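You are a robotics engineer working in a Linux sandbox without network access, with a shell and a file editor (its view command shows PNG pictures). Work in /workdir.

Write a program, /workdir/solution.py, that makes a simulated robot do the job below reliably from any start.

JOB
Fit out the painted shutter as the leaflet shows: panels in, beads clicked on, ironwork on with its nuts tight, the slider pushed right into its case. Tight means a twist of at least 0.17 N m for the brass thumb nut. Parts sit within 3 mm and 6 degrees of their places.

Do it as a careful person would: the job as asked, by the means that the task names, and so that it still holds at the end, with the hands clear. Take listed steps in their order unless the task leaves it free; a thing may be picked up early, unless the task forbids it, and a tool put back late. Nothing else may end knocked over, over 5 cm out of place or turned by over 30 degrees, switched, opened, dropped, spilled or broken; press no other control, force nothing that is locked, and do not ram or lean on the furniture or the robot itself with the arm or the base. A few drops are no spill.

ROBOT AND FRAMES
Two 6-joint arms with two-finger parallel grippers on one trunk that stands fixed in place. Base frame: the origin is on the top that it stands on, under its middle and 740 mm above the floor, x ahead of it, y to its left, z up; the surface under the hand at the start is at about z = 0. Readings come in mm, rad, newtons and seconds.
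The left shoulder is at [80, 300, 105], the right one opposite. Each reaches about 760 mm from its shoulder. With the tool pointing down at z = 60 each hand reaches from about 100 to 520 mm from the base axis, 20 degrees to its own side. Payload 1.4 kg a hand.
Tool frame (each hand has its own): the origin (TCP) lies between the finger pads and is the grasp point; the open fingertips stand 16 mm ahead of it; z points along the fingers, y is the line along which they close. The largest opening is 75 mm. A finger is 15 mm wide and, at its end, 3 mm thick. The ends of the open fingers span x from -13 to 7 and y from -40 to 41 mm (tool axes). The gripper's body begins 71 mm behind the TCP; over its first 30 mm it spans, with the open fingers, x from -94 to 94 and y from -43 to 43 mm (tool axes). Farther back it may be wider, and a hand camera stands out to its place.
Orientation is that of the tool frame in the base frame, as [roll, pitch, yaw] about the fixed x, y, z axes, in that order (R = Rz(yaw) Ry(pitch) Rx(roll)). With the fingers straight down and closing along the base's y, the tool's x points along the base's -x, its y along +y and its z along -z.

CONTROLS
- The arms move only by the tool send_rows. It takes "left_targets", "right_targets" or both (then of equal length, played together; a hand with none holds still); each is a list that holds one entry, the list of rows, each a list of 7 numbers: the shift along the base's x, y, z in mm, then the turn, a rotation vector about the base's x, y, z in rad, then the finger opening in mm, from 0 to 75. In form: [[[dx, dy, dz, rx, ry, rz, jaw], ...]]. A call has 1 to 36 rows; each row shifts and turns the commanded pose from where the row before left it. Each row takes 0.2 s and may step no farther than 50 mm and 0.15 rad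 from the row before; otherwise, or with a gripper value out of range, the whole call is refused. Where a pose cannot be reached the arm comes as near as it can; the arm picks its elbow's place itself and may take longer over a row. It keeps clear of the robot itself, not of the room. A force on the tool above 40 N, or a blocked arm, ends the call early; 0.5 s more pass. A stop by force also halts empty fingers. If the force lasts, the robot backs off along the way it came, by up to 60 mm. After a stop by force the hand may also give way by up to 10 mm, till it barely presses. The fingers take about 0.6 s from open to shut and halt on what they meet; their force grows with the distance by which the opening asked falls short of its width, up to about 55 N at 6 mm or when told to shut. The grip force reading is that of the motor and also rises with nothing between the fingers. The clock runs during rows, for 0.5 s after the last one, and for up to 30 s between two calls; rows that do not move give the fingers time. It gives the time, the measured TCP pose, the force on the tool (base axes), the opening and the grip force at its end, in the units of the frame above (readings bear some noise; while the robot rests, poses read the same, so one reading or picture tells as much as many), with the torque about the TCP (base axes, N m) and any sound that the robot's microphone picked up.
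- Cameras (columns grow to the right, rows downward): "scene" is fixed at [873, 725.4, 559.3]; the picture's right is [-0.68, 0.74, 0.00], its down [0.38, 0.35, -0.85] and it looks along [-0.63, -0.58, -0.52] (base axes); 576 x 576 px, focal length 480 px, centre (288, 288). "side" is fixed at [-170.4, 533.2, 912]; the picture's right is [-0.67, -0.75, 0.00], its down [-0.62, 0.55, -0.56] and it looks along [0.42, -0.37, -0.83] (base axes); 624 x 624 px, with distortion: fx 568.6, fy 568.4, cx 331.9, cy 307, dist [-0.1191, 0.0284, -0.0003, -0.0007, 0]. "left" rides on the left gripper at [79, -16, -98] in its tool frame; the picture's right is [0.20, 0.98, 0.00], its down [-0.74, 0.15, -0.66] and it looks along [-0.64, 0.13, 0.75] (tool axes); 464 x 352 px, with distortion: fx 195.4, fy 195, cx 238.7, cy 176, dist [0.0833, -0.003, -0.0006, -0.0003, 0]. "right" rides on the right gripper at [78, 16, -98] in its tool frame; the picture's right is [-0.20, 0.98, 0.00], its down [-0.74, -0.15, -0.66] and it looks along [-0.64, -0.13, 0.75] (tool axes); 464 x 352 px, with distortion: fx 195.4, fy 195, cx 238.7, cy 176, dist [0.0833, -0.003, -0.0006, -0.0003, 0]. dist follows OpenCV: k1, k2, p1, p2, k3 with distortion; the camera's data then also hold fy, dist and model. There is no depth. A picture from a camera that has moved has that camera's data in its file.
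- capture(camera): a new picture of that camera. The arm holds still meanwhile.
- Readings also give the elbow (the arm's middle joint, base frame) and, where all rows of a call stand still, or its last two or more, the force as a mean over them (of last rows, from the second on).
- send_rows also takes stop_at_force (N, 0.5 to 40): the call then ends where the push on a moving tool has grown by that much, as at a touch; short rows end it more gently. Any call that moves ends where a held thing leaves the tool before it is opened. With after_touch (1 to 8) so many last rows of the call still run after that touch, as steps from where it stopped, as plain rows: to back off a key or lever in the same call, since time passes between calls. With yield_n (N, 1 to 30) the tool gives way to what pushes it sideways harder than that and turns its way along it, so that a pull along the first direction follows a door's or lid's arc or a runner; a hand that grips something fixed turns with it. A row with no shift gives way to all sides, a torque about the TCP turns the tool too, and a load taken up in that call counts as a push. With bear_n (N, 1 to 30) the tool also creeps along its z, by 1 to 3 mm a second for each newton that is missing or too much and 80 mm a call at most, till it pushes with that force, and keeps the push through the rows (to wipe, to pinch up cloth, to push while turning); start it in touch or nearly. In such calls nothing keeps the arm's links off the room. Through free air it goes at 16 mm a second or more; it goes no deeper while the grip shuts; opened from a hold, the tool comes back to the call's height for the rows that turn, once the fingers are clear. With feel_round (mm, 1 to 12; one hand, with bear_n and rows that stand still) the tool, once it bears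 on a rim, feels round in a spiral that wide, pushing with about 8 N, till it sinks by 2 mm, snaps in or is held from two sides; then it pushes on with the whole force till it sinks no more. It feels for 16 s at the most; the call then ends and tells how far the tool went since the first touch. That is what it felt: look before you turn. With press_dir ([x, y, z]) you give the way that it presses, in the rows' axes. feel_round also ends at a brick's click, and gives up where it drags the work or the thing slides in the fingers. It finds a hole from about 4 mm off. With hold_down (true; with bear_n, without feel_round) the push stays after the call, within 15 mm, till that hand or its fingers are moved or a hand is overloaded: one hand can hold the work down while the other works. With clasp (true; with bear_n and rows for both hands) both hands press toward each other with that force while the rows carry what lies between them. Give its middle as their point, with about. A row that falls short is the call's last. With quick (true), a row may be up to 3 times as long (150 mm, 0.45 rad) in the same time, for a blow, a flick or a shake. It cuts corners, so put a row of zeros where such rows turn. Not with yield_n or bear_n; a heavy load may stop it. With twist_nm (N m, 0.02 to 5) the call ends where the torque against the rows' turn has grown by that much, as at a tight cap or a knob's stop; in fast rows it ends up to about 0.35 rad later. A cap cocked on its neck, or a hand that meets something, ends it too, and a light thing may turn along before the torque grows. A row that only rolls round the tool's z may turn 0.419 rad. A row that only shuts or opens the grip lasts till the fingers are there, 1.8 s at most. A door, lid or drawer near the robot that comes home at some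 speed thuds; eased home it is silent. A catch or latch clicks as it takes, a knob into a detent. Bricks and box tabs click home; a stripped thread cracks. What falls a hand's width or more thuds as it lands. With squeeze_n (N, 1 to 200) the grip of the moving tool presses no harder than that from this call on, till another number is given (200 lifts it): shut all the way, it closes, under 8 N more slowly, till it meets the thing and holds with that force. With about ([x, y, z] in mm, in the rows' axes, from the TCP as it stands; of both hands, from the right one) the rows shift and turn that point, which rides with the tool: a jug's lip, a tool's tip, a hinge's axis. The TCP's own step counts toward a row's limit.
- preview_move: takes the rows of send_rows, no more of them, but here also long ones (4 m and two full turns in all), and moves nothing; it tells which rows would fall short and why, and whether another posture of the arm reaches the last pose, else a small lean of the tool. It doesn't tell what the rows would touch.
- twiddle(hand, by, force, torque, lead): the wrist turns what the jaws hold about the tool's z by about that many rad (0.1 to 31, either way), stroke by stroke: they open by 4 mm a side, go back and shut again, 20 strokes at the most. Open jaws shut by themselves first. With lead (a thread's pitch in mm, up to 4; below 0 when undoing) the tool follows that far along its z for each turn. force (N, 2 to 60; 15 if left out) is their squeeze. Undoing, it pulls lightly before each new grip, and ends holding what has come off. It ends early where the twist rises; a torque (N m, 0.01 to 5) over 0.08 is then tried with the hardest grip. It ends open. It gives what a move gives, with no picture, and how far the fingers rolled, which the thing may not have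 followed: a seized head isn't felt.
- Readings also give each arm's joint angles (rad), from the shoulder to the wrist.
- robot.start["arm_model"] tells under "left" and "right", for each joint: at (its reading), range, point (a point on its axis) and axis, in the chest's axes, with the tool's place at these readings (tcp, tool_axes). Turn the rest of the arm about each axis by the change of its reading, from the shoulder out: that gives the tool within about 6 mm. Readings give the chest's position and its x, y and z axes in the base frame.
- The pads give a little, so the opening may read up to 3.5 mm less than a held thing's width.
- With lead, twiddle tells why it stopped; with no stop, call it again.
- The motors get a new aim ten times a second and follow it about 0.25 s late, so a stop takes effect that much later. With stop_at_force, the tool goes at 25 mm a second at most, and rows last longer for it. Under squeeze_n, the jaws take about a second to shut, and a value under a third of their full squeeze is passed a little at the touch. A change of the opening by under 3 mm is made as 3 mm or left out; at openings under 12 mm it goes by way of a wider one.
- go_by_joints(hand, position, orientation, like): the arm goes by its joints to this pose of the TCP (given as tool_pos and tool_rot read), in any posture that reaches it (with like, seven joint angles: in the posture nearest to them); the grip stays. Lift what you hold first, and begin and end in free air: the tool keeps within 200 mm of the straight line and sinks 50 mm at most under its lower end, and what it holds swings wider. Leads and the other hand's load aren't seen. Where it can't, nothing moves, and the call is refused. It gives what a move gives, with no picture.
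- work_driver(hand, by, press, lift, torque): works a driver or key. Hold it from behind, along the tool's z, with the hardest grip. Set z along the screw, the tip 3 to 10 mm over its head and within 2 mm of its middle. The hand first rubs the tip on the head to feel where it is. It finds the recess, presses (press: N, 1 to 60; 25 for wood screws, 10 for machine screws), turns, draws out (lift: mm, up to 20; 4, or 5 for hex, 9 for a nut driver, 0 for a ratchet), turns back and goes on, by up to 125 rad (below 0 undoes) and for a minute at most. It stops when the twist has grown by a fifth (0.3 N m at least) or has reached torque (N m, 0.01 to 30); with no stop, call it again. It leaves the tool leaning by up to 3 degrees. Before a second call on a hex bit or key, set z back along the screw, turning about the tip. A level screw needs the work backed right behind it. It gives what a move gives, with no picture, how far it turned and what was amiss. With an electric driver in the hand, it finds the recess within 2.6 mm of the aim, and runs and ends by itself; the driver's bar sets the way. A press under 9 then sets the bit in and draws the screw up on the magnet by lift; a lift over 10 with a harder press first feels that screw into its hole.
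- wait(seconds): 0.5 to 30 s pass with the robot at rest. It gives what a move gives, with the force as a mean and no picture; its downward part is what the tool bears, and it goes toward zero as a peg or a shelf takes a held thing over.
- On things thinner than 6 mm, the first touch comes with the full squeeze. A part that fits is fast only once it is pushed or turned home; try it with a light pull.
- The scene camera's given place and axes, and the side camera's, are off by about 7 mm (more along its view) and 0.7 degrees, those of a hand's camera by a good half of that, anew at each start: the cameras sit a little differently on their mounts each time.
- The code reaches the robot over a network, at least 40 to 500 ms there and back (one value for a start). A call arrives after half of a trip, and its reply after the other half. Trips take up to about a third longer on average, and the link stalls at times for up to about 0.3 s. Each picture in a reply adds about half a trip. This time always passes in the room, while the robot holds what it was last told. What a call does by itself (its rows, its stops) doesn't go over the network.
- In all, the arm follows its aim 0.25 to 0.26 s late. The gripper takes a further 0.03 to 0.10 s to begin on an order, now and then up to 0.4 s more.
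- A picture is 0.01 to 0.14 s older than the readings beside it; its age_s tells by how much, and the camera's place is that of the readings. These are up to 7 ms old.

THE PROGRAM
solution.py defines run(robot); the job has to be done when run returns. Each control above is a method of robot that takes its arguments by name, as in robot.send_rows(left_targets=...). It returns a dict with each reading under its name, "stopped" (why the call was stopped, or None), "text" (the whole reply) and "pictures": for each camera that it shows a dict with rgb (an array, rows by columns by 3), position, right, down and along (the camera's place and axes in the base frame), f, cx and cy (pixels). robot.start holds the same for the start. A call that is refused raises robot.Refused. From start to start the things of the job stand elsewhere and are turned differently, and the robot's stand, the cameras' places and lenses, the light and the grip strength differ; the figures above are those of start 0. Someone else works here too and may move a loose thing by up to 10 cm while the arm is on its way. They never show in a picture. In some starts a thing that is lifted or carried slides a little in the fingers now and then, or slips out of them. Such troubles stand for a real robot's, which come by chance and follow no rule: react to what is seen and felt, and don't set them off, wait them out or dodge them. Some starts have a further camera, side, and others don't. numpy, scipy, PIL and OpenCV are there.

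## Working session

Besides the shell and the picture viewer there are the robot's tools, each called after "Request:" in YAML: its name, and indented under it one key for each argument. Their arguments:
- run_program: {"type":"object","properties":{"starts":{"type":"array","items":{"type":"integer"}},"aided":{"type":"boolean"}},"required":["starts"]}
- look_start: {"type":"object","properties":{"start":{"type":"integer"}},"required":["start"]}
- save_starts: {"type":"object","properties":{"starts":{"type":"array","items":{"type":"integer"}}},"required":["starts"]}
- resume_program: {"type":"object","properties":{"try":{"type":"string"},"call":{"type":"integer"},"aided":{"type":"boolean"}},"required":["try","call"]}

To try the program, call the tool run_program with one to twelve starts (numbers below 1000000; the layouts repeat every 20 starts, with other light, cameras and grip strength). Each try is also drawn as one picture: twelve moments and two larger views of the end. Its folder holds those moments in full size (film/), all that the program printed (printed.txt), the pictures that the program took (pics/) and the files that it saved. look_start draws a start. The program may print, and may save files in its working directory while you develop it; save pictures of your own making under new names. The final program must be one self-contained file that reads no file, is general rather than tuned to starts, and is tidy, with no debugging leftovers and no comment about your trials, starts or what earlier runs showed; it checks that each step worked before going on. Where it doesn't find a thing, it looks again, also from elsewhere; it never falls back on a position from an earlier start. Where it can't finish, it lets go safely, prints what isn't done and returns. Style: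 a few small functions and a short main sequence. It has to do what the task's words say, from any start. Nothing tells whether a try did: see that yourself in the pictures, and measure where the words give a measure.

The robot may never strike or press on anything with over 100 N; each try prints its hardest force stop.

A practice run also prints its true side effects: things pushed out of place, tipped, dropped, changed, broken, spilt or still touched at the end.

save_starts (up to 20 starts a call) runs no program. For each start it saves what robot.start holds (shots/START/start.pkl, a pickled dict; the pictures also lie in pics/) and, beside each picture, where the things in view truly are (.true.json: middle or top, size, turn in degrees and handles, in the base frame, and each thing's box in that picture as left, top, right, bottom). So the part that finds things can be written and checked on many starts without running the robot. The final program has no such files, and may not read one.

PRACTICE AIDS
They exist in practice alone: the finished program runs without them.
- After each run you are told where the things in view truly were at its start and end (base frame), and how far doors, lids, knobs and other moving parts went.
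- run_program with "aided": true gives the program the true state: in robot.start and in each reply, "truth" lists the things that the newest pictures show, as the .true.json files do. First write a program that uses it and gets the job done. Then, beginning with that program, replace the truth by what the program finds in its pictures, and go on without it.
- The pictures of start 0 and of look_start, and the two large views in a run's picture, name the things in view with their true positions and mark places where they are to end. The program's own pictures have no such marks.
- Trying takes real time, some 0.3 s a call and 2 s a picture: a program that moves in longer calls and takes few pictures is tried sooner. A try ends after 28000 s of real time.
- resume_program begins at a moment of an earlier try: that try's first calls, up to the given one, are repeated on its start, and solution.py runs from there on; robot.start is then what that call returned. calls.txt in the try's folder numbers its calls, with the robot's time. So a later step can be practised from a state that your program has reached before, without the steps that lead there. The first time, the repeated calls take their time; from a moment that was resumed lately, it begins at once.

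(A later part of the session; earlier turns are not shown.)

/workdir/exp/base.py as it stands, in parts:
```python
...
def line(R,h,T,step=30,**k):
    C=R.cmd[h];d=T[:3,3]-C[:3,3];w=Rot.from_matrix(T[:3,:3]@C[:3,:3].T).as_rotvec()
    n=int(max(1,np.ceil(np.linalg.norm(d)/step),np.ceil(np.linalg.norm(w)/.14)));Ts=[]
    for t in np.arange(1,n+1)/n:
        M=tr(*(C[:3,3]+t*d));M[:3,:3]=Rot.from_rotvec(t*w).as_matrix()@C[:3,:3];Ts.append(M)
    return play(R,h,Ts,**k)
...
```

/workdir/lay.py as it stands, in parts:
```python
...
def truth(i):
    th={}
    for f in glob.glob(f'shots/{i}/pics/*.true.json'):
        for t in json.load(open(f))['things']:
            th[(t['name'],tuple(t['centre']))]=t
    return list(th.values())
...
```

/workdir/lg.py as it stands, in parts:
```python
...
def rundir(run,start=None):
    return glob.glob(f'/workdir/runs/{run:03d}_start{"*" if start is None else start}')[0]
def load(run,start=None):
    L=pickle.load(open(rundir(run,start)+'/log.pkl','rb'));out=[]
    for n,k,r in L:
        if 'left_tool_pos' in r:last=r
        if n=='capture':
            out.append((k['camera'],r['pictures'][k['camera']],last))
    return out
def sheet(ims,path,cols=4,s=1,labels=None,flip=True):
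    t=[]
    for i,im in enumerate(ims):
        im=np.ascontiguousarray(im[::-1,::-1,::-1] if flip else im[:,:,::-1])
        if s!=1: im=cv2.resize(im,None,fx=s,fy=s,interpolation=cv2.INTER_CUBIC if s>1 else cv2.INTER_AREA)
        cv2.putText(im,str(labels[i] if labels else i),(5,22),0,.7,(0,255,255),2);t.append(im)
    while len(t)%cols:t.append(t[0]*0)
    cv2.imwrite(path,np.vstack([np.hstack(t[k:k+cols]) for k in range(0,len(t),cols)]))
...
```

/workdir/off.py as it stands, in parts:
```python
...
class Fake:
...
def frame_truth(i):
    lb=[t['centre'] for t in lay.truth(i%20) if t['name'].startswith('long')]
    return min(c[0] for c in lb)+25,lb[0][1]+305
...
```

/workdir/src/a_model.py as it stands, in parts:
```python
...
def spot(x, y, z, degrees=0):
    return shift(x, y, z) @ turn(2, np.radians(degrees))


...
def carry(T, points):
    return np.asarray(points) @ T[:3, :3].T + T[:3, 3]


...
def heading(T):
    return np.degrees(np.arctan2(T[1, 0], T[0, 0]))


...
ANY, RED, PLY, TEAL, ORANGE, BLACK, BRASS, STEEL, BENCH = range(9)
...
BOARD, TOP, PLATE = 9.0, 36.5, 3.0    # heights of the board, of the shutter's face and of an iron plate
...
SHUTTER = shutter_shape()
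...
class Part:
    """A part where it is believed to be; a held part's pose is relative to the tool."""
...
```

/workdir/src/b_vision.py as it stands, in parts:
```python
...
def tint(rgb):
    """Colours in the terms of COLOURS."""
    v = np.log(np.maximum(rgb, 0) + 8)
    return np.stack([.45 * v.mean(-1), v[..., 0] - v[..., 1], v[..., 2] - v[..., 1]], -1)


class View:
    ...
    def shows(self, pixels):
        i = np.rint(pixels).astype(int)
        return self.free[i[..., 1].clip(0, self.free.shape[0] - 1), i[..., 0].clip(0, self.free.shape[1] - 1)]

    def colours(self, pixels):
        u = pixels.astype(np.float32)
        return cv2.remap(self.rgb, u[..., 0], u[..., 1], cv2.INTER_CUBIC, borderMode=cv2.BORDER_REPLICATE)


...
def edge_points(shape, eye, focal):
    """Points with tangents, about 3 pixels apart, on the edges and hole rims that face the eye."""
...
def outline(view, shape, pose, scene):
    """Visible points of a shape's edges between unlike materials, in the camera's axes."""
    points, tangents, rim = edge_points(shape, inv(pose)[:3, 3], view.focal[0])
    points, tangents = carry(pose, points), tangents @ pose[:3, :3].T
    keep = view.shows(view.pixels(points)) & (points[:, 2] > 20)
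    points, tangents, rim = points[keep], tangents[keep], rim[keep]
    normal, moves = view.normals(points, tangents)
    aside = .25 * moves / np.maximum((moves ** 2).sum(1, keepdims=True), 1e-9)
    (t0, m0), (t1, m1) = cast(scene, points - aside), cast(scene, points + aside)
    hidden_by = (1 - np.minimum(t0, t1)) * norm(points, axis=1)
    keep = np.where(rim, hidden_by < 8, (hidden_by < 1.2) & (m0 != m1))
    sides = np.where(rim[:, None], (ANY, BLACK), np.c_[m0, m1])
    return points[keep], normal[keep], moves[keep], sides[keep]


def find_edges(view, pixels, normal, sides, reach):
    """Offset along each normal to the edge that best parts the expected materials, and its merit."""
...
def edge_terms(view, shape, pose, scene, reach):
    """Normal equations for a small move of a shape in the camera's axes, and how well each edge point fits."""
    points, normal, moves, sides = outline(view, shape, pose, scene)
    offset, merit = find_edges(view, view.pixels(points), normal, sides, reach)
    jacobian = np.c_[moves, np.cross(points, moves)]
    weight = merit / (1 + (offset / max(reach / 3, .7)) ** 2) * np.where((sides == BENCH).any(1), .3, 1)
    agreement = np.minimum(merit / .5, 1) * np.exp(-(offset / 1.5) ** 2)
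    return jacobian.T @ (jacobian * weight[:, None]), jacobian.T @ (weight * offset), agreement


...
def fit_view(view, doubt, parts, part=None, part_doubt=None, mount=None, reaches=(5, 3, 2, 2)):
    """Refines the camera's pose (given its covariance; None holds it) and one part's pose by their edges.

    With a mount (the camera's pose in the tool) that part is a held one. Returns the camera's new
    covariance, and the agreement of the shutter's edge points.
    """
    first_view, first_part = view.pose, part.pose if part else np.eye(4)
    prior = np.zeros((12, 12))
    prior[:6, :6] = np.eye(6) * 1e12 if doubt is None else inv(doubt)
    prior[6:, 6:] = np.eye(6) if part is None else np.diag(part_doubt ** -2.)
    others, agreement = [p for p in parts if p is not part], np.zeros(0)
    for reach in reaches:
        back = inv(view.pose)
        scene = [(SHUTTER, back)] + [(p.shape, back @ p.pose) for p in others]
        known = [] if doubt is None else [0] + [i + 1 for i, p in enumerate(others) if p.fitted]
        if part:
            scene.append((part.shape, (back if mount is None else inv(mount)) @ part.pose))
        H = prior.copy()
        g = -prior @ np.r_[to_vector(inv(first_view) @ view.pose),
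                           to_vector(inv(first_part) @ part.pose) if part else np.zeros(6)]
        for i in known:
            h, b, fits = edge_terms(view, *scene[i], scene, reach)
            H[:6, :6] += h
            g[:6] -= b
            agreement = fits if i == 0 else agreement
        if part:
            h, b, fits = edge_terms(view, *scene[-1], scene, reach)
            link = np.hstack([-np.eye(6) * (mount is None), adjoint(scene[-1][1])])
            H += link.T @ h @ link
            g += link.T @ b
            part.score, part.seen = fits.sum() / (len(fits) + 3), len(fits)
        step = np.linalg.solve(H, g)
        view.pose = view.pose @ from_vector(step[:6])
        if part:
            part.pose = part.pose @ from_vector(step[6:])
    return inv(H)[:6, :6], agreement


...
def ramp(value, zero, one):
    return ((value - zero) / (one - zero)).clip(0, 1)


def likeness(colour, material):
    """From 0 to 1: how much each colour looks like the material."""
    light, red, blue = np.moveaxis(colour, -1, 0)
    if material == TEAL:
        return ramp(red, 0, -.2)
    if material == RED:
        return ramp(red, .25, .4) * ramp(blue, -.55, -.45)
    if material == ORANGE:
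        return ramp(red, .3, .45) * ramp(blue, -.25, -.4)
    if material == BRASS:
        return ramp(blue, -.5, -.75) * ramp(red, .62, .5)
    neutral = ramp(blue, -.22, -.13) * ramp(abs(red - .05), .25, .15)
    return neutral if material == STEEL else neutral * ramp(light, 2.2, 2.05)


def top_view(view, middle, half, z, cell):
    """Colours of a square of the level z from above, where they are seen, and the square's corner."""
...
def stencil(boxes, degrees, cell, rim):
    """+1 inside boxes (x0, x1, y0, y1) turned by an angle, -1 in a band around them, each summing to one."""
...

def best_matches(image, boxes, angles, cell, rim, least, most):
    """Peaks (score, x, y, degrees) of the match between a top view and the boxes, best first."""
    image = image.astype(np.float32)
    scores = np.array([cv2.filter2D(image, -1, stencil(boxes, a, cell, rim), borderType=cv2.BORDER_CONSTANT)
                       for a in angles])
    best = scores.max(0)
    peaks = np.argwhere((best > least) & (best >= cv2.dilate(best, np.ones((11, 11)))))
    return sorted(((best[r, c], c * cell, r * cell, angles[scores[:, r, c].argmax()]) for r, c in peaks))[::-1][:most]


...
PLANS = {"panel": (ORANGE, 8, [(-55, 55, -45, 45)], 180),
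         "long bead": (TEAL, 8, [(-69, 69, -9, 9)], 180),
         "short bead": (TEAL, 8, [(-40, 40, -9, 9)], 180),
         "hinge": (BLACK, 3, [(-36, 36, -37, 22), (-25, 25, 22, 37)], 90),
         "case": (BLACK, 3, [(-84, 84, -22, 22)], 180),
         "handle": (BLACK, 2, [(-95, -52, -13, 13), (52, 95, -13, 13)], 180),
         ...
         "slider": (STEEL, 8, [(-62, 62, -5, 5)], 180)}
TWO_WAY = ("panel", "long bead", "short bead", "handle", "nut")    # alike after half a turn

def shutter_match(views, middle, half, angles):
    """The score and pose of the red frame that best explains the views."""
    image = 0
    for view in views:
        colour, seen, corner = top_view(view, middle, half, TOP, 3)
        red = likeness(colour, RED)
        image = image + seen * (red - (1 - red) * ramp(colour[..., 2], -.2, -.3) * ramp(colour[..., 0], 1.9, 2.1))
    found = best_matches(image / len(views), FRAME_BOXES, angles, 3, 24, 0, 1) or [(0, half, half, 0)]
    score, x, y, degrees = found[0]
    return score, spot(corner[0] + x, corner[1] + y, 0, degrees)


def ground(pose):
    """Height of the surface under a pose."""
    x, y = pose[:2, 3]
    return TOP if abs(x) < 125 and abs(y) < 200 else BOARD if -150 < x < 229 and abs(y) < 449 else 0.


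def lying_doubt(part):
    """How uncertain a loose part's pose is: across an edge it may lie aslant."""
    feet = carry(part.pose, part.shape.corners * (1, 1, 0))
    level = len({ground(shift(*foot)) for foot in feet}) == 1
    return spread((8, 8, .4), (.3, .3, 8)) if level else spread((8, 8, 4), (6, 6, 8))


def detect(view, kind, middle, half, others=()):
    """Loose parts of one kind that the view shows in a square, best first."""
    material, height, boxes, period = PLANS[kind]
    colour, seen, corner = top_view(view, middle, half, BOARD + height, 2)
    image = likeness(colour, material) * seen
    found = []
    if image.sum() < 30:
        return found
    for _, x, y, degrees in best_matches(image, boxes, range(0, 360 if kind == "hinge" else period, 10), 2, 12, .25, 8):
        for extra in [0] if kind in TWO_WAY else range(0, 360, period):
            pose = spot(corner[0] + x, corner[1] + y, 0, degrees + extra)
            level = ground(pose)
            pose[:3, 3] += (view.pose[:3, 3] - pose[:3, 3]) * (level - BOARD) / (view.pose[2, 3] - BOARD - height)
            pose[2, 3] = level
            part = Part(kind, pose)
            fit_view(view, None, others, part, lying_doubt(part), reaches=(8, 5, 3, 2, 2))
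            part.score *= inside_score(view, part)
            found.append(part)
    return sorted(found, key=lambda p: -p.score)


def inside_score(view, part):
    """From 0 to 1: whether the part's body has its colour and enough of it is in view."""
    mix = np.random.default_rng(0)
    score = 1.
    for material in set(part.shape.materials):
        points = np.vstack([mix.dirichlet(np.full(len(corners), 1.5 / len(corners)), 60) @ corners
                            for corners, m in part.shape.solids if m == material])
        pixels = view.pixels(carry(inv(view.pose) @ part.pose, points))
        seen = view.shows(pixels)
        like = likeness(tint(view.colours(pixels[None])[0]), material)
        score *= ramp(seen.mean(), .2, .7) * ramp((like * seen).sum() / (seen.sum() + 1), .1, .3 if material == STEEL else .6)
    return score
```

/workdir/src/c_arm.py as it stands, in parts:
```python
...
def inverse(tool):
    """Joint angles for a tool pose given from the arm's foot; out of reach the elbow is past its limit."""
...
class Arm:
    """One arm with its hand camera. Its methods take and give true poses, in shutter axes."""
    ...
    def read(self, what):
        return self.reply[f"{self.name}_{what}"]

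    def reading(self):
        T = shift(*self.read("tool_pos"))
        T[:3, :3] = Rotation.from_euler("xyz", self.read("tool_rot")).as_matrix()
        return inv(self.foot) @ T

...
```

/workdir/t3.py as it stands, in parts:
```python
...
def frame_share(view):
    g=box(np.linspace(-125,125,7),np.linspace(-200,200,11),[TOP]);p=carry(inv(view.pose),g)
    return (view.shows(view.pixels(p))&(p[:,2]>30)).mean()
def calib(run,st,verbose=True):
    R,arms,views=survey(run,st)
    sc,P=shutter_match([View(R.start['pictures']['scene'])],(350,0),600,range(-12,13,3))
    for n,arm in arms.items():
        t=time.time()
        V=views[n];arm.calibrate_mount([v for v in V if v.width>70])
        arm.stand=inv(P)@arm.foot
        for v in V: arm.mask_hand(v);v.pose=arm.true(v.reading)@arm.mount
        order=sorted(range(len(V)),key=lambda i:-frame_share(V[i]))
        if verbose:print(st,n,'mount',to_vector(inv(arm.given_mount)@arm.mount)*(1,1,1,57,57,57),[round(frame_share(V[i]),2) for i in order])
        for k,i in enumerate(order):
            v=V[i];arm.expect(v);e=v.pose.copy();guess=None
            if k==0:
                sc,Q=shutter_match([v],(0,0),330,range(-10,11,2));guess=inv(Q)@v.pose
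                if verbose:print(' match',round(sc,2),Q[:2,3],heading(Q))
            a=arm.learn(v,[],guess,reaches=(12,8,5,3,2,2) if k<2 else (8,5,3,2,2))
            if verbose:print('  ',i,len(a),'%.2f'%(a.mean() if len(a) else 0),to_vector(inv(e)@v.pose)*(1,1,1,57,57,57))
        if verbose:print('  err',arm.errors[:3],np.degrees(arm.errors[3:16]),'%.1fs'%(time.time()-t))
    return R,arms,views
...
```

View /workdir/v/a.png

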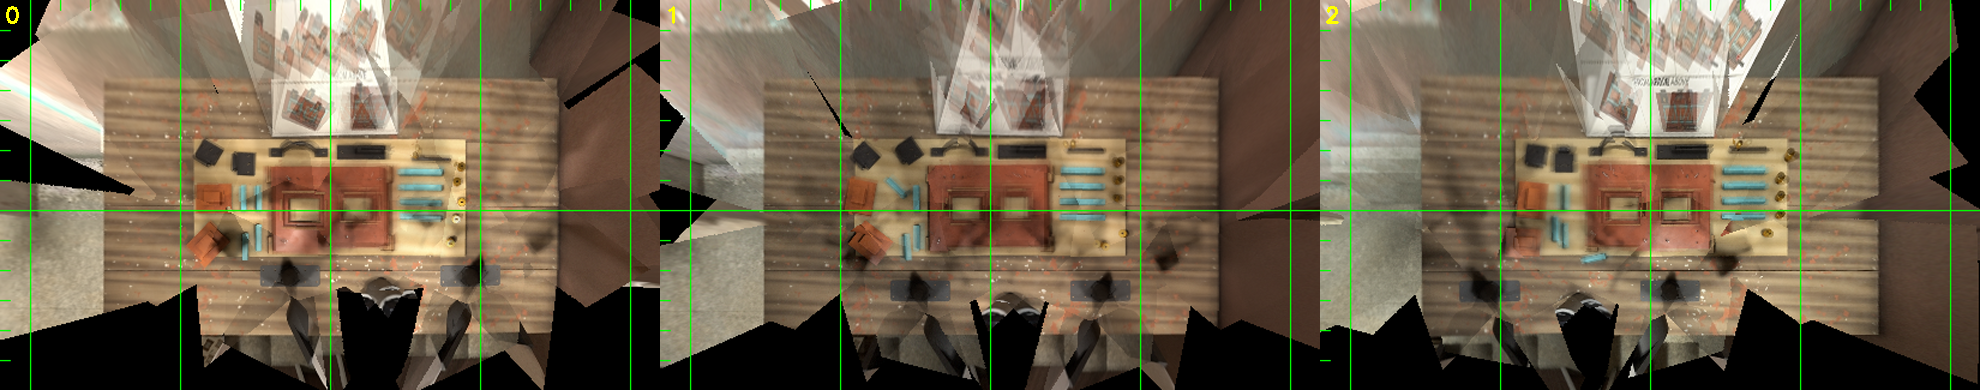

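View /workdir/v/b.png

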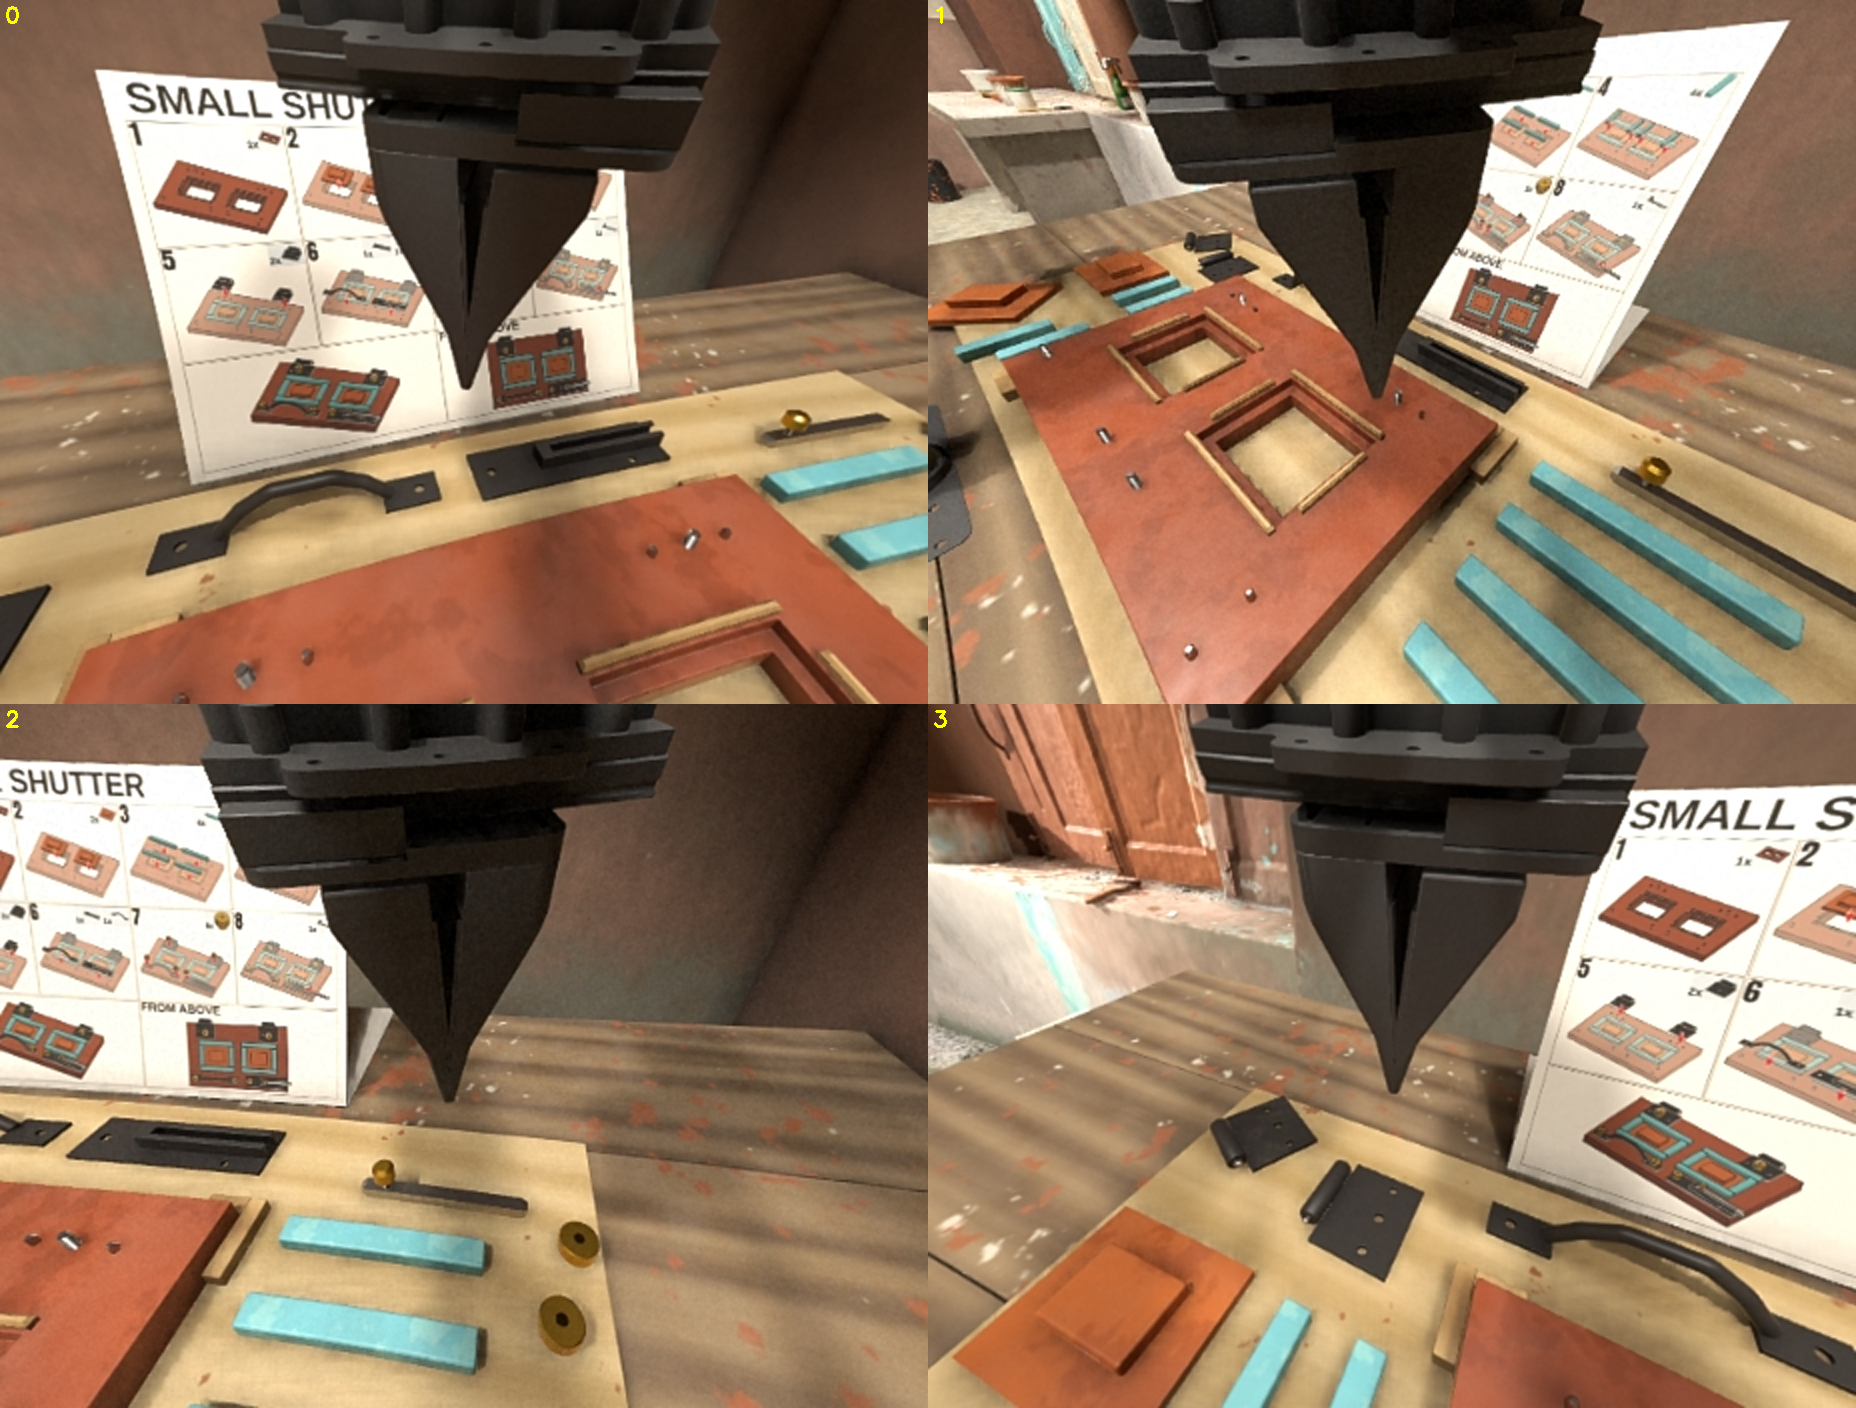

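```bash
cd /workdir
cat > t5.py <<'E'
from off import *
np.set_printoptions(precision=1,suppress=True,linewidth=170)
for st in (0,5,11):
  L=pickle.load(open(lg.rundir(4,st)+'/log.pkl','rb'));R=Fake(L[0][2])
  for name in ('left','right'):
    arm=Arm(R,name);cmd=arm.command.copy();prev=inverse(cmd);rows=[];dirs=[]
    for n,k,r in L[1:]:
        if name+'_targets' in k:
            for row in k[name+'_targets'][0]:
                a0=inverse(cmd);cmd[:3,3]+=row[:3];cmd[:3,:3]=cv2.Rodrigues(np.array(row[3:6]))[0]@cmd[:3,:3]
                d=inverse(cmd)-a0
                if np.abs(d).max()>1e-6:last=d
            arm.reply=r
            if r['stopped']:cmd=arm.reading();continue
            rows.append((inverse(arm.reading())-inverse(cmd))*1000);dirs.append(np.sign(last)*(np.abs(last)>1e-4))
    rows=np.array(rows);dirs=np.array(dirs)
    if st==0 and name=='left':
        for a,b in zip(rows,dirs):print(a,b)
        print({k:r[k] for k in r if k.startswith('left')})
    print(st,name,'band',np.array([(rows[dirs[:,j]<0,j].mean()-rows[dirs[:,j]>0,j].mean())/2 if (dirs[:,j]>0).any() and (dirs[:,j]<0).any() else np.nan for j in range(6)]),'mean',rows.mean(0))
E
python t5.py
```

```text
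[ 3.7  2.1 -9.2  9.1 -0.4 -5.1] [ 1. -1.  1. -1.  1. -1.]
[ 1.5  2.5 -7.3  5.6  0.  -3.4] [-1.  1. -1.  1. -1.  1.]
[ 0.3 -6.7  9.8 -3.3 -4.6  1.7] [-1.  1. -1.  0. -1. -1.]
[ 4.3 -1.7  0.4  1.1 -4.6 -2.1] [-1. -0.  0. -0. -1. -1.]
[  2.9 -11.7  14.3  -0.9  -1.8   1. ] [-1. -1.  1. -0. -1. -1.]
[ 0.6 -3.2  2.5 -0.3 -3.9  1.3] [ 1. -1.  1.  1.  1. -1.]
[ 2.7 -4.8  4.5 -5.5 -1.3 -7.3] [-1. -1.  1.  1.  1.  1.]
[-0.9 -4.2  3.9 -1.2  4.4  6.6] [ 1.  1. -1.  1.  1. -1.]
[  1.3   0.3  -1.5   1.3   4.4 -16.2] [ 1. -1.  1.  0.  1.  1.]
[-2.  -0.1 -0.   1.2  5.3 -7.6] [ 1.  0. -0.  0.  1.  1.]
[-6.2  2.8 -1.9  1.8  3.5  8.7] [ 1.  1. -1.  1.  1. -1.]
[  4.4   4.9  -1.4  -2.    1.5 -17.4] [ 1. -1.  1.  0.  1.  1.]
[ -2.8   6.2  -5.4  -2.9   0.5 -14.1] [ 1.  0. -0.  0.  1.  1.]
[ 4.   6.3 -4.4  0.1  0.3 -4.8] [-1.  1. -1. -1. -1. -1.]
{}
0 left band [ 1.4 -1.1 -0.8  2.3 -1.9  6. ] mean [ 1.  -0.5  0.3  0.3  0.2 -4.2]
0 right band [-0.2 -0.1 -0.7  1.1  0.4  5. ] mean [-1.   1.   2.2 -1.1 -0.2  3.4]
5 left band [-0.2 -2.2 -4.2  0.1  1.3  6.8] mean [ 2.6 -1.4  4.4 -1.8  0.4 -6.8]
5 right band [2.4 0.7 0.5 1.6 1.5 4.1] mean [-0.7  0.3  0.9 -0.7  0.1  6.2]
11 left band [-0.4  2.7  1.5  3.4  2.  10.6] mean [ 1.4  1.2  1.5 -0.5  3.1 -0.2]
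11 right band [ -1.8   nan   6.9 -11.3   nan  -6.7] mean [-10.7  -3.8   3.2  -7.1  -2.3   9.9]
```

```bash
cd /workdir && cat > t6.py <<'E'
from t3 import *
NAMES={'ora':'panel','lon':'long bead','sho':'short bead','tow':'slider','bra':'nut'}
def true_parts(st):
    fx,fy=frame_truth(st);out=[]
    for t in lay.truth(st%20):
        n=t['name'];k=NAMES.get(n[:3]) or n.split()[-1]
        out.append((k,t['centre'][0]-fx,t['centre'][1]-fy,t['yaw']))
    return out
if __name__=='__main__':
  st=int(sys.argv[1]);R,arms,views=calib(4,st,False);T=true_parts(st)
  for i,v in enumerate(views['left']+views['right']):
    t=time.time();out=[]
    mid=v.pose[:2,3]+v.pose[:2,2]*200
    for kind in PLANS:
        for p in detect(v,kind,mid,280):
            if p.score<.3:continue
            d,a=min([(np.hypot(x-p.pose[0,3],y-p.pose[1,3]),(heading(p.pose)-yaw+180)%360-180) for k,x,y,yaw in T if k==kind])
            out.append('%s %.2f %s'%(kind[:5],p.score,'ok%.1f/%.0f'%(d,a) if d<8 else 'X(%d,%d)'%tuple(p.pose[:2,3])))
    print(i,'%.1fs'%(time.time()-t),'; '.join(out))
E
python t6.py 11
```

```text
0 1.5s panel 0.95 ok0.6/180; panel 0.33 X(-96,412); hinge 0.64 ok0.9/0; hinge 0.52 ok3.7/91; hinge 0.44 ok1.1/-0; hinge 0.44 ok1.1/-0; hinge 0.35 X(170,403); hinge 0.34 ok2.5/-90
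1 1.9s panel 0.95 ok0.8/180; short 0.55 X(51,290); short 0.53 X(53,289); short 0.51 X(55,290); short 0.50 X(57,289); short 0.49 X(59,290); short 0.47 X(61,289); short 0.43 X(63,290); short 0.42 X(65,290); hinge 0.76 ok1.1/0; hinge 0.54 ok1.2/-0; hinge 0.44 ok1.4/90; hinge 0.39 ok1.1/-176; hinge 0.38 ok3.4/92; hinge 0.34 ok1.5/-90; handl 0.91 ok0.4/180
2 2.3s panel 0.53 X(65,-144); panel 0.43 X(76,95); panel 0.38 X(77,-37); panel 0.30 X(65,-95); long  0.35 X(118,-219); long  0.32 X(118,-217); long  0.30 X(118,-214); short 0.55 X(119,-250); short 0.48 X(119,-247); short 0.47 X(119,-244); short 0.47 X(118,-243); short 0.44 X(118,-240); short 0.43 X(118,-241); short 0.43 X(118,-239); short 0.40 X(118,-237); case 0.84 ok0.7/0; case 0.71 ok2.3/-180; case 0.39 X(185,-43); case 0.39 X(185,-39); handl 0.91 ok0.3/180
3 2.4s panel 0.42 X(79,-138); panel 0.33 X(24,-148); long  0.82 ok0.7/-180; long  0.81 ok0.2/-180; long  0.79 ok0.2/-180; long  0.41 ok1.6/-178; long  0.41 X(119,-265); long  0.41 X(119,-277); long  0.36 X(118,-242); short 0.79 X(119,-275); short 0.71 X(71,-333); short 0.67 X(71,-279); short 0.66 X(-25,-334); short 0.65 X(-25,-276); short 0.65 X(23,-333); short 0.60 X(22,-276); short 0.53 X(-25,-300); hinge 0.30 X(172,-59); case 0.82 ok0.3/-0; case 0.63 ok1.0/-179; case 0.46 X(185,-61); case 0.40 X(184,-63); nut 0.87 X(-24,-418); nut 0.86 ok0.3/-159; nut 0.86 X(27,-432); nut 0.83 X(88,-418)
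4 2.5s panel 0.37 X(59,59); panel 0.32 X(18,-146); long  0.81 ok5.2/-180; long  0.79 ok1.0/-180; long  0.77 ok0.3/-180; long  0.76 ok2.0/-180; long  0.73 ok0.1/180; long  0.71 X(71,-294); long  0.62 X(119,-261); long  0.60 X(118,-260); short 0.78 X(119,-276); short 0.69 X(71,-311); short 0.66 X(71,-281); short 0.62 X(23,-333); short 0.59 X(23,-281); short 0.56 X(23,-300); short 0.56 X(23,-301); short 0.54 X(-25,-275); hinge 0.34 X(173,-65); hinge 0.34 X(173,-65); hinge 0.33 X(173,-66); hinge 0.32 X(173,-64); hinge 0.31 X(172,-57); hinge 0.31 X(180,-83); hinge 0.31 X(172,-57); hinge 0.31 X(172,-57); hinge 0.30 X(172,-57); case 0.50 ok0.3/-178; case 0.50 ok1.2/-177; case 0.50 X(184,-92); case 0.46 X(184,-95); case 0.46 X(184,-92); case 0.45 ok3.3/-177; case 0.45 X(184,-93); case 0.43 ok0.3/-0; case 0.43 ok0.3/-0; case 0.43 ok0.3/-0; case 0.43 ok0.3/-0; case 0.43 ok0.3/-0; case 0.42 ok0.3/-0; case 0.36 X(185,-92)
5 1.9s panel 0.44 X(-96,-53); panel 0.43 X(-96,-27); panel 0.33 X(-71,-150); long  0.63 X(22,-264); long  0.60 X(22,-252); long  0.59 X(22,-258); long  0.58 X(22,-262); long  0.58 X(22,-256); long  0.57 X(22,-254); long  0.56 X(22,-250); long  0.56 X(22,-260); short 0.78 X(22,-279); short 0.78 X(-25,-276); short 0.77 X(70,-276); short 0.77 X(70,-276); short 0.69 X(-25,-270); short 0.67 X(-25,-268); short 0.65 X(118,-283); short 0.63 X(-25,-266)
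6 2.0s panel 0.44 X(75,-136); long  0.51 X(118,-251); long  0.50 X(118,-255); long  0.50 X(118,-249); long  0.49 X(118,-257); long  0.49 X(118,-253); long  0.45 X(118,-247); long  0.42 X(118,-245); long  0.41 X(118,-243); short 0.65 X(23,-274); short 0.62 X(118,-274); short 0.57 X(70,-273)
7 2.4s panel 0.57 X(65,149); long  0.51 X(-78,243); long  0.49 X(-80,243); long  0.48 X(-82,243); long  0.47 X(-88,243); long  0.47 X(-86,243); long  0.46 X(-84,243); long  0.44 X(-90,243); long  0.39 X(-92,243); short 0.77 ok0.2/90; short 0.71 ok0.5/90; short 0.54 ok0.1/90; short 0.54 ok0.2/90; short 0.54 ok0.1/90; short 0.54 ok0.2/90; short 0.54 ok0.3/90; hinge 0.57 ok1.0/0; hinge 0.47 X(148,296); hinge 0.41 ok3.4/91; hinge 0.40 ok1.7/-1; hinge 0.37 ok1.0/90; hinge 0.31 ok2.1/-90; handl 0.49 ok0.2/180
8 2.2s long  0.67 X(-58,243); long  0.58 X(5,243); long  0.56 X(-23,243); long  0.41 X(57,243); long  0.41 X(64,243); long  0.41 X(64,243); long  0.41 X(53,243); long  0.40 X(55,243); short 0.89 ok0.7/90; short 0.89 ok1.0/90; short 0.87 ok0.9/90; hinge 0.70 ok1.4/0; hinge 0.35 ok1.6/180; hinge 0.32 ok0.9/91; handl 0.61 ok0.1/180
9 2.3s panel 0.91 ok0.6/0; long  0.53 X(-58,243); long  0.53 X(-58,243); long  0.53 X(-58,243); long  0.53 X(-58,243); long  0.48 X(-71,243); long  0.46 X(-73,243); long  0.46 X(-75,243); long  0.44 X(-69,243); short 0.83 ok0.9/90; short 0.82 ok1.9/91
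10 0.5s 
11 0.7s nut 0.82 X(134,-434)
12 2.2s long  0.91 ok0.6/-180; long  0.88 ok0.8/180; short 0.90 X(119,-276); short 0.78 X(119,-333); short 0.78 X(119,-333); short 0.77 X(71,-276); short 0.77 X(71,-326); short 0.76 X(71,-333); hinge 0.30 X(172,-150); hinge 0.30 X(171,-150); case 0.75 ok0.2/-0; case 0.75 ok0.2/-0; case 0.75 ok0.2/-0; case 0.74 ok0.2/-0; case 0.74 ok0.2/-0; case 0.74 ok0.2/-0; case 0.74 ok0.2/-0; case 0.72 ok0.4/-0; case 0.63 ok0.4/180; case 0.63 ok0.3/180; case 0.63 ok0.3/180; case 0.63 ok0.3/180; case 0.63 ok0.3/180; case 0.55 X(185,-122); case 0.55 X(185,-122); case 0.49 ok7.6/-180; nut 0.87 X(134,-432); nut 0.85 X(88,-418)
13 2.0s long  0.94 ok0.7/180; long  0.94 ok0.5/180; long  0.94 ok0.5/180; long  0.61 X(23,-264); long  0.58 X(23,-262); long  0.57 X(23,-266); long  0.56 X(23,-260); long  0.54 X(23,-258); short 0.87 X(119,-334); short 0.84 X(23,-276); short 0.82 X(119,-276); short 0.81 X(71,-276); short 0.72 X(71,-322); short 0.72 X(119,-305); short 0.31 X(-25,-242); hinge 0.32 X(178,-148); case 0.67 X(185,-115); case 0.67 X(185,-118); case 0.66 X(185,-125); case 0.63 X(185,-125); case 0.59 X(185,-122); case 0.58 X(185,-122); case 0.56 X(185,-125); case 0.55 X(185,-125); case 0.55 X(185,-128); case 0.54 X(185,-130); case 0.54 X(185,-127); case 0.54 X(185,-130); case 0.52 X(185,-127); case 0.51 X(185,-131); case 0.49 X(185,-134); case 0.49 X(185,-134)
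14 1.5s panel 0.38 X(4,-178); panel 0.34 X(67,-171); long  0.91 ok0.4/-180; long  0.89 ok0.1/-180; long  0.86 ok0.1/180; long  0.86 ok0.1/180; long  0.86 ok0.1/180; long  0.86 ok0.1/180; long  0.77 X(118,-314); long  0.76 X(118,-316); short 0.85 X(-25,-276); short 0.82 X(23,-276); short 0.82 X(23,-334); short 0.81 X(70,-333); short 0.81 X(118,-311); short 0.81 X(118,-333); short 0.78 X(-24,-333); short 0.69 X(-25,-292); nut 0.86 X(133,-431); nut 0.86 X(-23,-418); nut 0.85 X(87,-417); nut 0.80 X(26,-431)
15 2.3s long  0.92 ok1.2/180; long  0.92 ok1.2/180; long  0.92 ok1.2/180; long  0.92 ok1.2/180; long  0.92 ok1.2/180; long  0.92 ok1.2/180; long  0.92 ok1.2/180; long  0.92 ok1.2/180; short 0.90 X(21,-333); short 0.90 X(69,-333); short 0.89 X(-26,-333); short 0.80 X(69,-312); short 0.78 X(21,-311); short 0.76 X(-26,-306); short 0.76 X(117,-333); short 0.74 X(117,-331); nut 0.85 X(24,-431); nut 0.84 X(-25,-417); nut 0.68 X(84,-417)
16 2.4s panel 0.30 X(65,-160); long  0.91 ok1.2/180; long  0.85 ok0.2/180; long  0.84 ok1.2/180; long  0.83 ok1.5/180; short 0.77 X(118,-276); short 0.75 X(117,-332); short 0.72 X(70,-276); short 0.72 X(70,-276); short 0.72 X(69,-334); short 0.71 X(69,-331); short 0.70 X(69,-333); short 0.69 X(-25,-333); case 0.72 ok0.8/-0; case 0.52 ok0.8/180; case 0.32 X(-204,-490); nut 0.40 ok1.7/-159
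17 1.4s nut 0.84 X(131,-431); nut 0.83 X(86,-418); nut 0.74 X(25,-431)
18 0.9s long  0.69 ok2.3/180; short 0.63 X(-26,-278); short 0.49 X(-26,-336); nut 0.87 X(-24,-421); nut 0.53 X(130,-436); nut 0.52 ok3.0/-159
19 1.1s 
```

```bash
cd /workdir && python - <<'E'
import re
s=open('src/b_vision.py').read()
s=s.replace('''    """Visible points of a shape's edges between unlike materials, in the camera's axes."""
    points, tangents, rim = edge_points(shape, inv(pose)[:3, 3], view.focal[0])
    points, tangents = carry(pose, points), tangents @ pose[:3, :3].T
    keep = view.shows(view.pixels(points)) & (points[:, 2] > 20)
    points, tangents, rim = points[keep], tangents[keep], rim[keep]
''','''    """Visible points of a shape's edges between unlike materials, in the camera's axes.

    Each comes with its normal, its moves, the materials on both sides and its flank: one of two ends or two sides.
    """
    points, tangents, rim = edge_points(shape, inv(pose)[:3, 3], view.focal[0])
    flank = np.where(abs(tangents[:, 0]) > abs(tangents[:, 1]), 2 + (points[:, 1] > 0), points[:, 0] > 0)
    points, tangents = carry(pose, points), tangents @ pose[:3, :3].T
    keep = view.shows(view.pixels(points)) & (points[:, 2] > 20)
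    points, tangents, rim, flank = points[keep], tangents[keep], rim[keep], np.where(rim, 4, flank)[keep]
''')
s=s.replace("return points[keep], normal[keep], moves[keep], sides[keep]\n","return points[keep], normal[keep], moves[keep], sides[keep], flank[keep]\n")
s=s.replace('''    """Normal equations for a small move of a shape in the camera's axes, and how well each edge point fits."""
    points, normal, moves, sides = outline''','''    """Normal equations for a small move of a shape in the camera's axes; per flank, points that fit and all points."""
    points, normal, moves, sides, flank = outline''')
s=s.replace("    return jacobian.T @ (jacobian * weight[:, None]), jacobian.T @ (weight * offset), agreement",
"    tally = np.array([np.bincount(flank, agreement, 5), np.bincount(flank, minlength=5)])\n    return jacobian.T @ (jacobian * weight[:, None]), jacobian.T @ (weight * offset), tally")
s=s.replace("others, agreement = [p for p in parts if p is not part], np.zeros(0)","others, agreement = [p for p in parts if p is not part], 0.")
s=s.replace('''            h, b, fits = edge_terms(view, *scene[i], scene, reach)
            H[:6, :6] += h
            g[:6] -= b
            agreement = fits if i == 0 else agreement''','''            h, b, (good, count) = edge_terms(view, *scene[i], scene, reach)
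            H[:6, :6] += h
            g[:6] -= b
            agreement = good.sum() / (count.sum() + 20) if i == 0 else agreement''')
s=s.replace('''            h, b, fits = edge_terms(view, *scene[-1], scene, reach)''','''            h, b, (good, count) = edge_terms(view, *scene[-1], scene, reach)''')
s=s.replace('''            part.score, part.seen = fits.sum() / (len(fits) + 3), len(fits)''','''            part.score = good.sum() / (count.sum() + 3) * ((good + .5) / (count + .5))[:4].min() ** .5
            part.whole = count[:4].min() > 2''')
s=s.replace("covariance, and the agreement of the shutter's edge points.","covariance, and the share of the shutter's edges that fit.")
a=s.index('def best_matches');b=s.index('TWO_WAY =')
s=s[:a]+'''def best_matches(layers, angles, cell, rim, least, most):
    """Peaks (score, x, y, degrees) of the match between top views and their boxes, best first."""
    scores = np.array([np.min([cv2.filter2D(image.astype(np.float32), -1, stencil(boxes, a, cell, rim),
                                            borderType=cv2.BORDER_CONSTANT) for image, boxes in layers], 0)
                       for a in angles])
    best = cv2.GaussianBlur(scores.max(0), (0, 0), 1)
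    peaks = np.argwhere((best > least) & (best >= cv2.dilate(best, np.ones((13, 13)))))
    return sorted(((best[r, c], c * cell, r * cell, angles[scores[:, r, c].argmax()]) for r, c in peaks))[::-1][:most]


FRAME_BOXES = [(46, 125, -200, 200), (-125, -46, -200, 200), (-46, 46, -200, -141), (-46, 46, -29, 29),
               (-46, 46, 141, 200)]
# For each kind, layers of its plan: colour, height and boxes.
PLANS = {"panel": [(ORANGE, 8, [(-55, 55, -45, 45)])],
         "long bead": [(TEAL, 8, [(-69, 69, -9, 9)])],
         "short bead": [(TEAL, 8, [(-40, 40, -9, 9)])],
         "hinge": [(BLACK, 3, [(-36, 36, -37, 22), (-25, 25, 22, 37)])],
         "case": [(BLACK, 3, [(-84, 84, -22, 22)])],
         "handle": [(BLACK, 2, [(-95, -52, -13, 13), (52, 95, -13, 13)])],
         "nut": [(BRASS, 13, [(-12, 12, -8, 8), (-8, 8, -12, 12)])],
         "slider": [(STEEL, 6, [(-62, 62, -6, 6)]), (BRASS, 26, [(-50, -33, -8, 8)])]}
'''+s[b:]
s=s.replace("found = best_matches(image / len(views), FRAME_BOXES, angles, 3, 24, 0, 1)","found = best_matches([(image / len(views), FRAME_BOXES)], angles, 3, 24, 0, 1)")
s=s.replace('''    neutral = ramp(blue, -.22, -.13) * ramp(abs(red - .05), .25, .15)
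    return neutral if material == STEEL else neutral * ramp(light, 2.2, 2.05)
''','''    if material == STEEL:    # it mirrors the room, so it is known only by standing out
        around = cv2.medianBlur((colour * 60 + 80).clip(0, 255).astype(np.uint8), 21)
        return ramp(norm(colour - (around - 79.5) / 60, axis=-1), .06, .2)
    return ramp(blue, -.22, -.13) * ramp(abs(red - .05), .25, .15) * ramp(light, 2.2, 2.05)
''')
a=s.index('def detect');
s=s[:a]+'''def inside_score(view, part):
    """From 0 to 1: whether the part's body has its colour and enough of it is in view."""
    mix, score = np.random.default_rng(0), 1.
    for material in set(part.shape.materials) - {STEEL}:
        points = np.vstack([mix.dirichlet(np.full(len(corners), 1.5 / len(corners)), 60) @ corners
                            for corners, m in part.shape.solids if m == material])
        pixels = view.pixels(carry(inv(view.pose) @ part.pose, points))
        seen, like = view.shows(pixels), likeness(tint(view.colours(pixels[None])[0]), material)
        score *= ramp(seen.mean(), .1, .4) * ramp((like * seen).sum() / (seen.sum() + 1), .1, .6)
    return score


def detect(view, kind, middle, half, others=(), level=BOARD):
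    """Loose parts of one kind that the view shows in a square, best first."""
    layers, found = [], []
    for material, height, boxes in PLANS[kind]:
        colour, seen, corner = top_view(view, middle, half, level + height, 2)
        layers.append((likeness(colour, material) * seen, boxes))
    if layers[-1][0].sum() < 20:
        return found
    angles = range(0, 1 if kind == "nut" else 180 if kind in TWO_WAY else 360, 6)
    for _, x, y, degrees in best_matches(layers, angles, 2, 12, .25, 6):
        for extra in {"hinge": (0, 90, 180, 270), "case": (0, 180)}.get(kind, [0]):
            pose = spot(corner[0] + x, corner[1] + y, 0, degrees + extra)
            pose[:2, 3] += (view.pose - pose)[:2, 3] * (ground(pose) - level) / (view.pose[2, 3] - level - height)
            pose[2, 3] = ground(pose)
            part = Part(kind, pose)
            fit_view(view, None, others, part, lying_doubt(part), reaches=(8, 5, 3, 2, 2))
            part.score *= inside_score(view, part)
            found.append(part)
    return sorted(found, key=lambda p: -p.score)


'''
open('src/b_vision.py','w').write(s)
s=open('t3.py').read()
s=s.replace("len(a),'%.2f'%(a.mean() if len(a) else 0)","'%.2f'%a").replace("[round(frame_share(V[i]),2) for i in order]","")
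open('t3.py','w').write(s)
s=open('t6.py').read()
s=s.replace("if p.score<.3:continue","if p.score<.3 or not p.whole:continue")
s=s.replace("    print(i,","    if out:print(i,")
open('t6.py','w').write(s)
E
python t6.py 11;python t6.py 0 | cut -c1-330
```

```text
0 1.9s panel 0.93 ok0.6/180; hinge 0.47 ok3.6/91
1 2.5s panel 0.95 ok0.8/180; handl 0.82 ok0.4/180
2 2.4s short 0.34 X(119,-275); handl 0.88 ok0.3/180
3 2.9s long  0.59 ok0.1/-180; short 0.36 X(71,-280); case 0.76 ok0.3/-0; case 0.48 ok1.1/-179; nut 0.86 X(-24,-418); nut 0.85 X(27,-432); nut 0.84 ok0.1/-159; nut 0.75 X(88,-418)
4 2.4s long  0.38 ok0.1/180; short 0.40 X(71,-311); short 0.32 X(71,-281)
5 2.6s short 0.38 X(70,-276)
7 2.7s hinge 0.33 ok1.0/0
8 2.6s short 0.87 ok0.7/90; short 0.79 ok1.0/90; handl 0.55 ok0.2/180
9 2.4s panel 0.84 ok0.6/0
12 2.2s short 0.31 X(71,-276); case 0.72 ok0.2/-0; case 0.38 ok0.3/180; nut 0.87 X(134,-432); nut 0.83 X(88,-418); slide 0.67 ok0.7/0
13 2.2s long  0.93 ok0.7/180; short 0.32 X(23,-276)
14 2.2s long  0.88 ok0.3/180; long  0.88 ok0.5/-180; long  0.82 ok0.2/-180; nut 0.85 X(134,-431); nut 0.82 X(-23,-418); nut 0.81 X(88,-417); nut 0.64 X(27,-432); slide 0.71 ok0.3/0
15 2.6s nut 0.81 X(25,-431); nut 0.49 X(85,-417)
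16 3.0s long  0.52 ok0.9/-180; short 0.31 X(70,-332); short 0.30 X(118,-332); case 0.72 ok0.6/-0
17 2.0s nut 0.81 X(131,-431); nut 0.80 X(86,-418)
18 1.7s nut 0.86 X(-24,-421)
1 2.2s panel 0.92 ok0.5/-0; hinge 0.49 ok1.8/92
2 2.0s hinge 0.45 ok1.7/0; case 0.64 ok0.7/0; case 0.50 ok0.2/-180; handl 0.70 ok0.3/180
3 2.3s long  0.69 ok0.6/180; nut 0.83 ok0.6/-72
4 1.8s handl 0.55 ok1.4/180
7 2.2s panel 0.93 ok1.9/-1
8 2.3s short 0.79 ok0.3/90; short 0.74 ok0.3/89; hinge 0.62 ok1.3/-0
11 1.8s nut 0.75 X(143,-417); nut 0.65 X(87,-418)
12 2.4s long  0.89 ok0.2/-180; long  0.85 ok0.3/-180; long  0.76 ok0.4/180; nut 0.81 X(87,-417); nut 0.76 X(143,-417); slide 0.78 ok0.2/0
13 2.5s case 0.75 ok0.9/-0; case 0.32 ok0.4/-175
15 2.3s short 0.39 X(22,-334)
17 2.4s nut 0.84 X(86,-418); nut 0.81 ok0.6/-72; nut 0.80 X(31,-417); nut 0.72 X(142,-418)
18 2.2s nut 0.85 X(87,-420); nut 0.82 X(143,-420); nut 0.70 X(31,-420); nut 0.66 X(-80,-449); nut 0.38 ok1.9/-72
```

```bash
cd /workdir && cat > t7.py <<'E'
from t6 import *
def zoom(v,p,S=6,w=110,others=(),mount=None):
    pose=(inv(v.pose) if mount is None else inv(mount))@p.pose
    scene=[(SHUTTER,inv(v.pose))]+[(q.shape,inv(v.pose)@q.pose) for q in others]+[(p.shape,pose)]
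    pts,nrm,mv,sides,fl=outline(v,p.shape,pose,scene);u=v.pixels(pts)
    off,mer=find_edges(v,u,nrm,sides,2)
    c=v.pixels(pose[:3,3]);S=480/w
    M=np.array([[S,0,240-S*c[0]],[0,S,180-S*c[1]]])
    im=cv2.warpAffine((255*(v.rgb/255)**.6).astype(np.uint8),M,(480,360),flags=cv2.INTER_CUBIC)
    for q,o,m,n in zip(u,off,mer,nrm):
        a=M@np.r_[q,1];cv2.circle(im,tuple(np.rint(a).astype(int)),2,(0,255,0) if m>.45 else (255,255,0) if m>0 else (255,0,0),-1)
        if m>0:cv2.line(im,tuple(np.rint(a).astype(int)),tuple(np.rint(M@np.r_[q+o*n,1]).astype(int)),(255,255,255))
    return im
if __name__=='__main__':
  ims=[];lab=[]
  for st,items in ((11,[(0,'hinge'),(1,'hinge'),(8,'hinge'),(7,'short bead')]),(0,[(1,'hinge'),(8,'hinge')])):
    R,arms,views=calib(4,st,False);T=true_parts(st);V=views['left']+views['right']
    for i,kind in items:
        v=V[i]
        for k,x,y,yaw in T:
            if k!=kind:continue
            p=Part(k,spot(x,y,9,yaw+(90 if 'short' in k else 0)))
            if not v.shows(v.pixels(carry(inv(v.pose),p.pose[:3,3]))):continue
            fit_view(v,None,[],p,lying_doubt(p),reaches=(5,3,2,2))
            ims.append(zoom(v,p));lab.append('%d %.2f %.2f %d'%(i,p.score,inside_score(v,p),p.whole))
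  lg.sheet(ims[:12],'v/a.png',cols=4,labels=lab)
E
python t7.py
```

```text
(no output)
```

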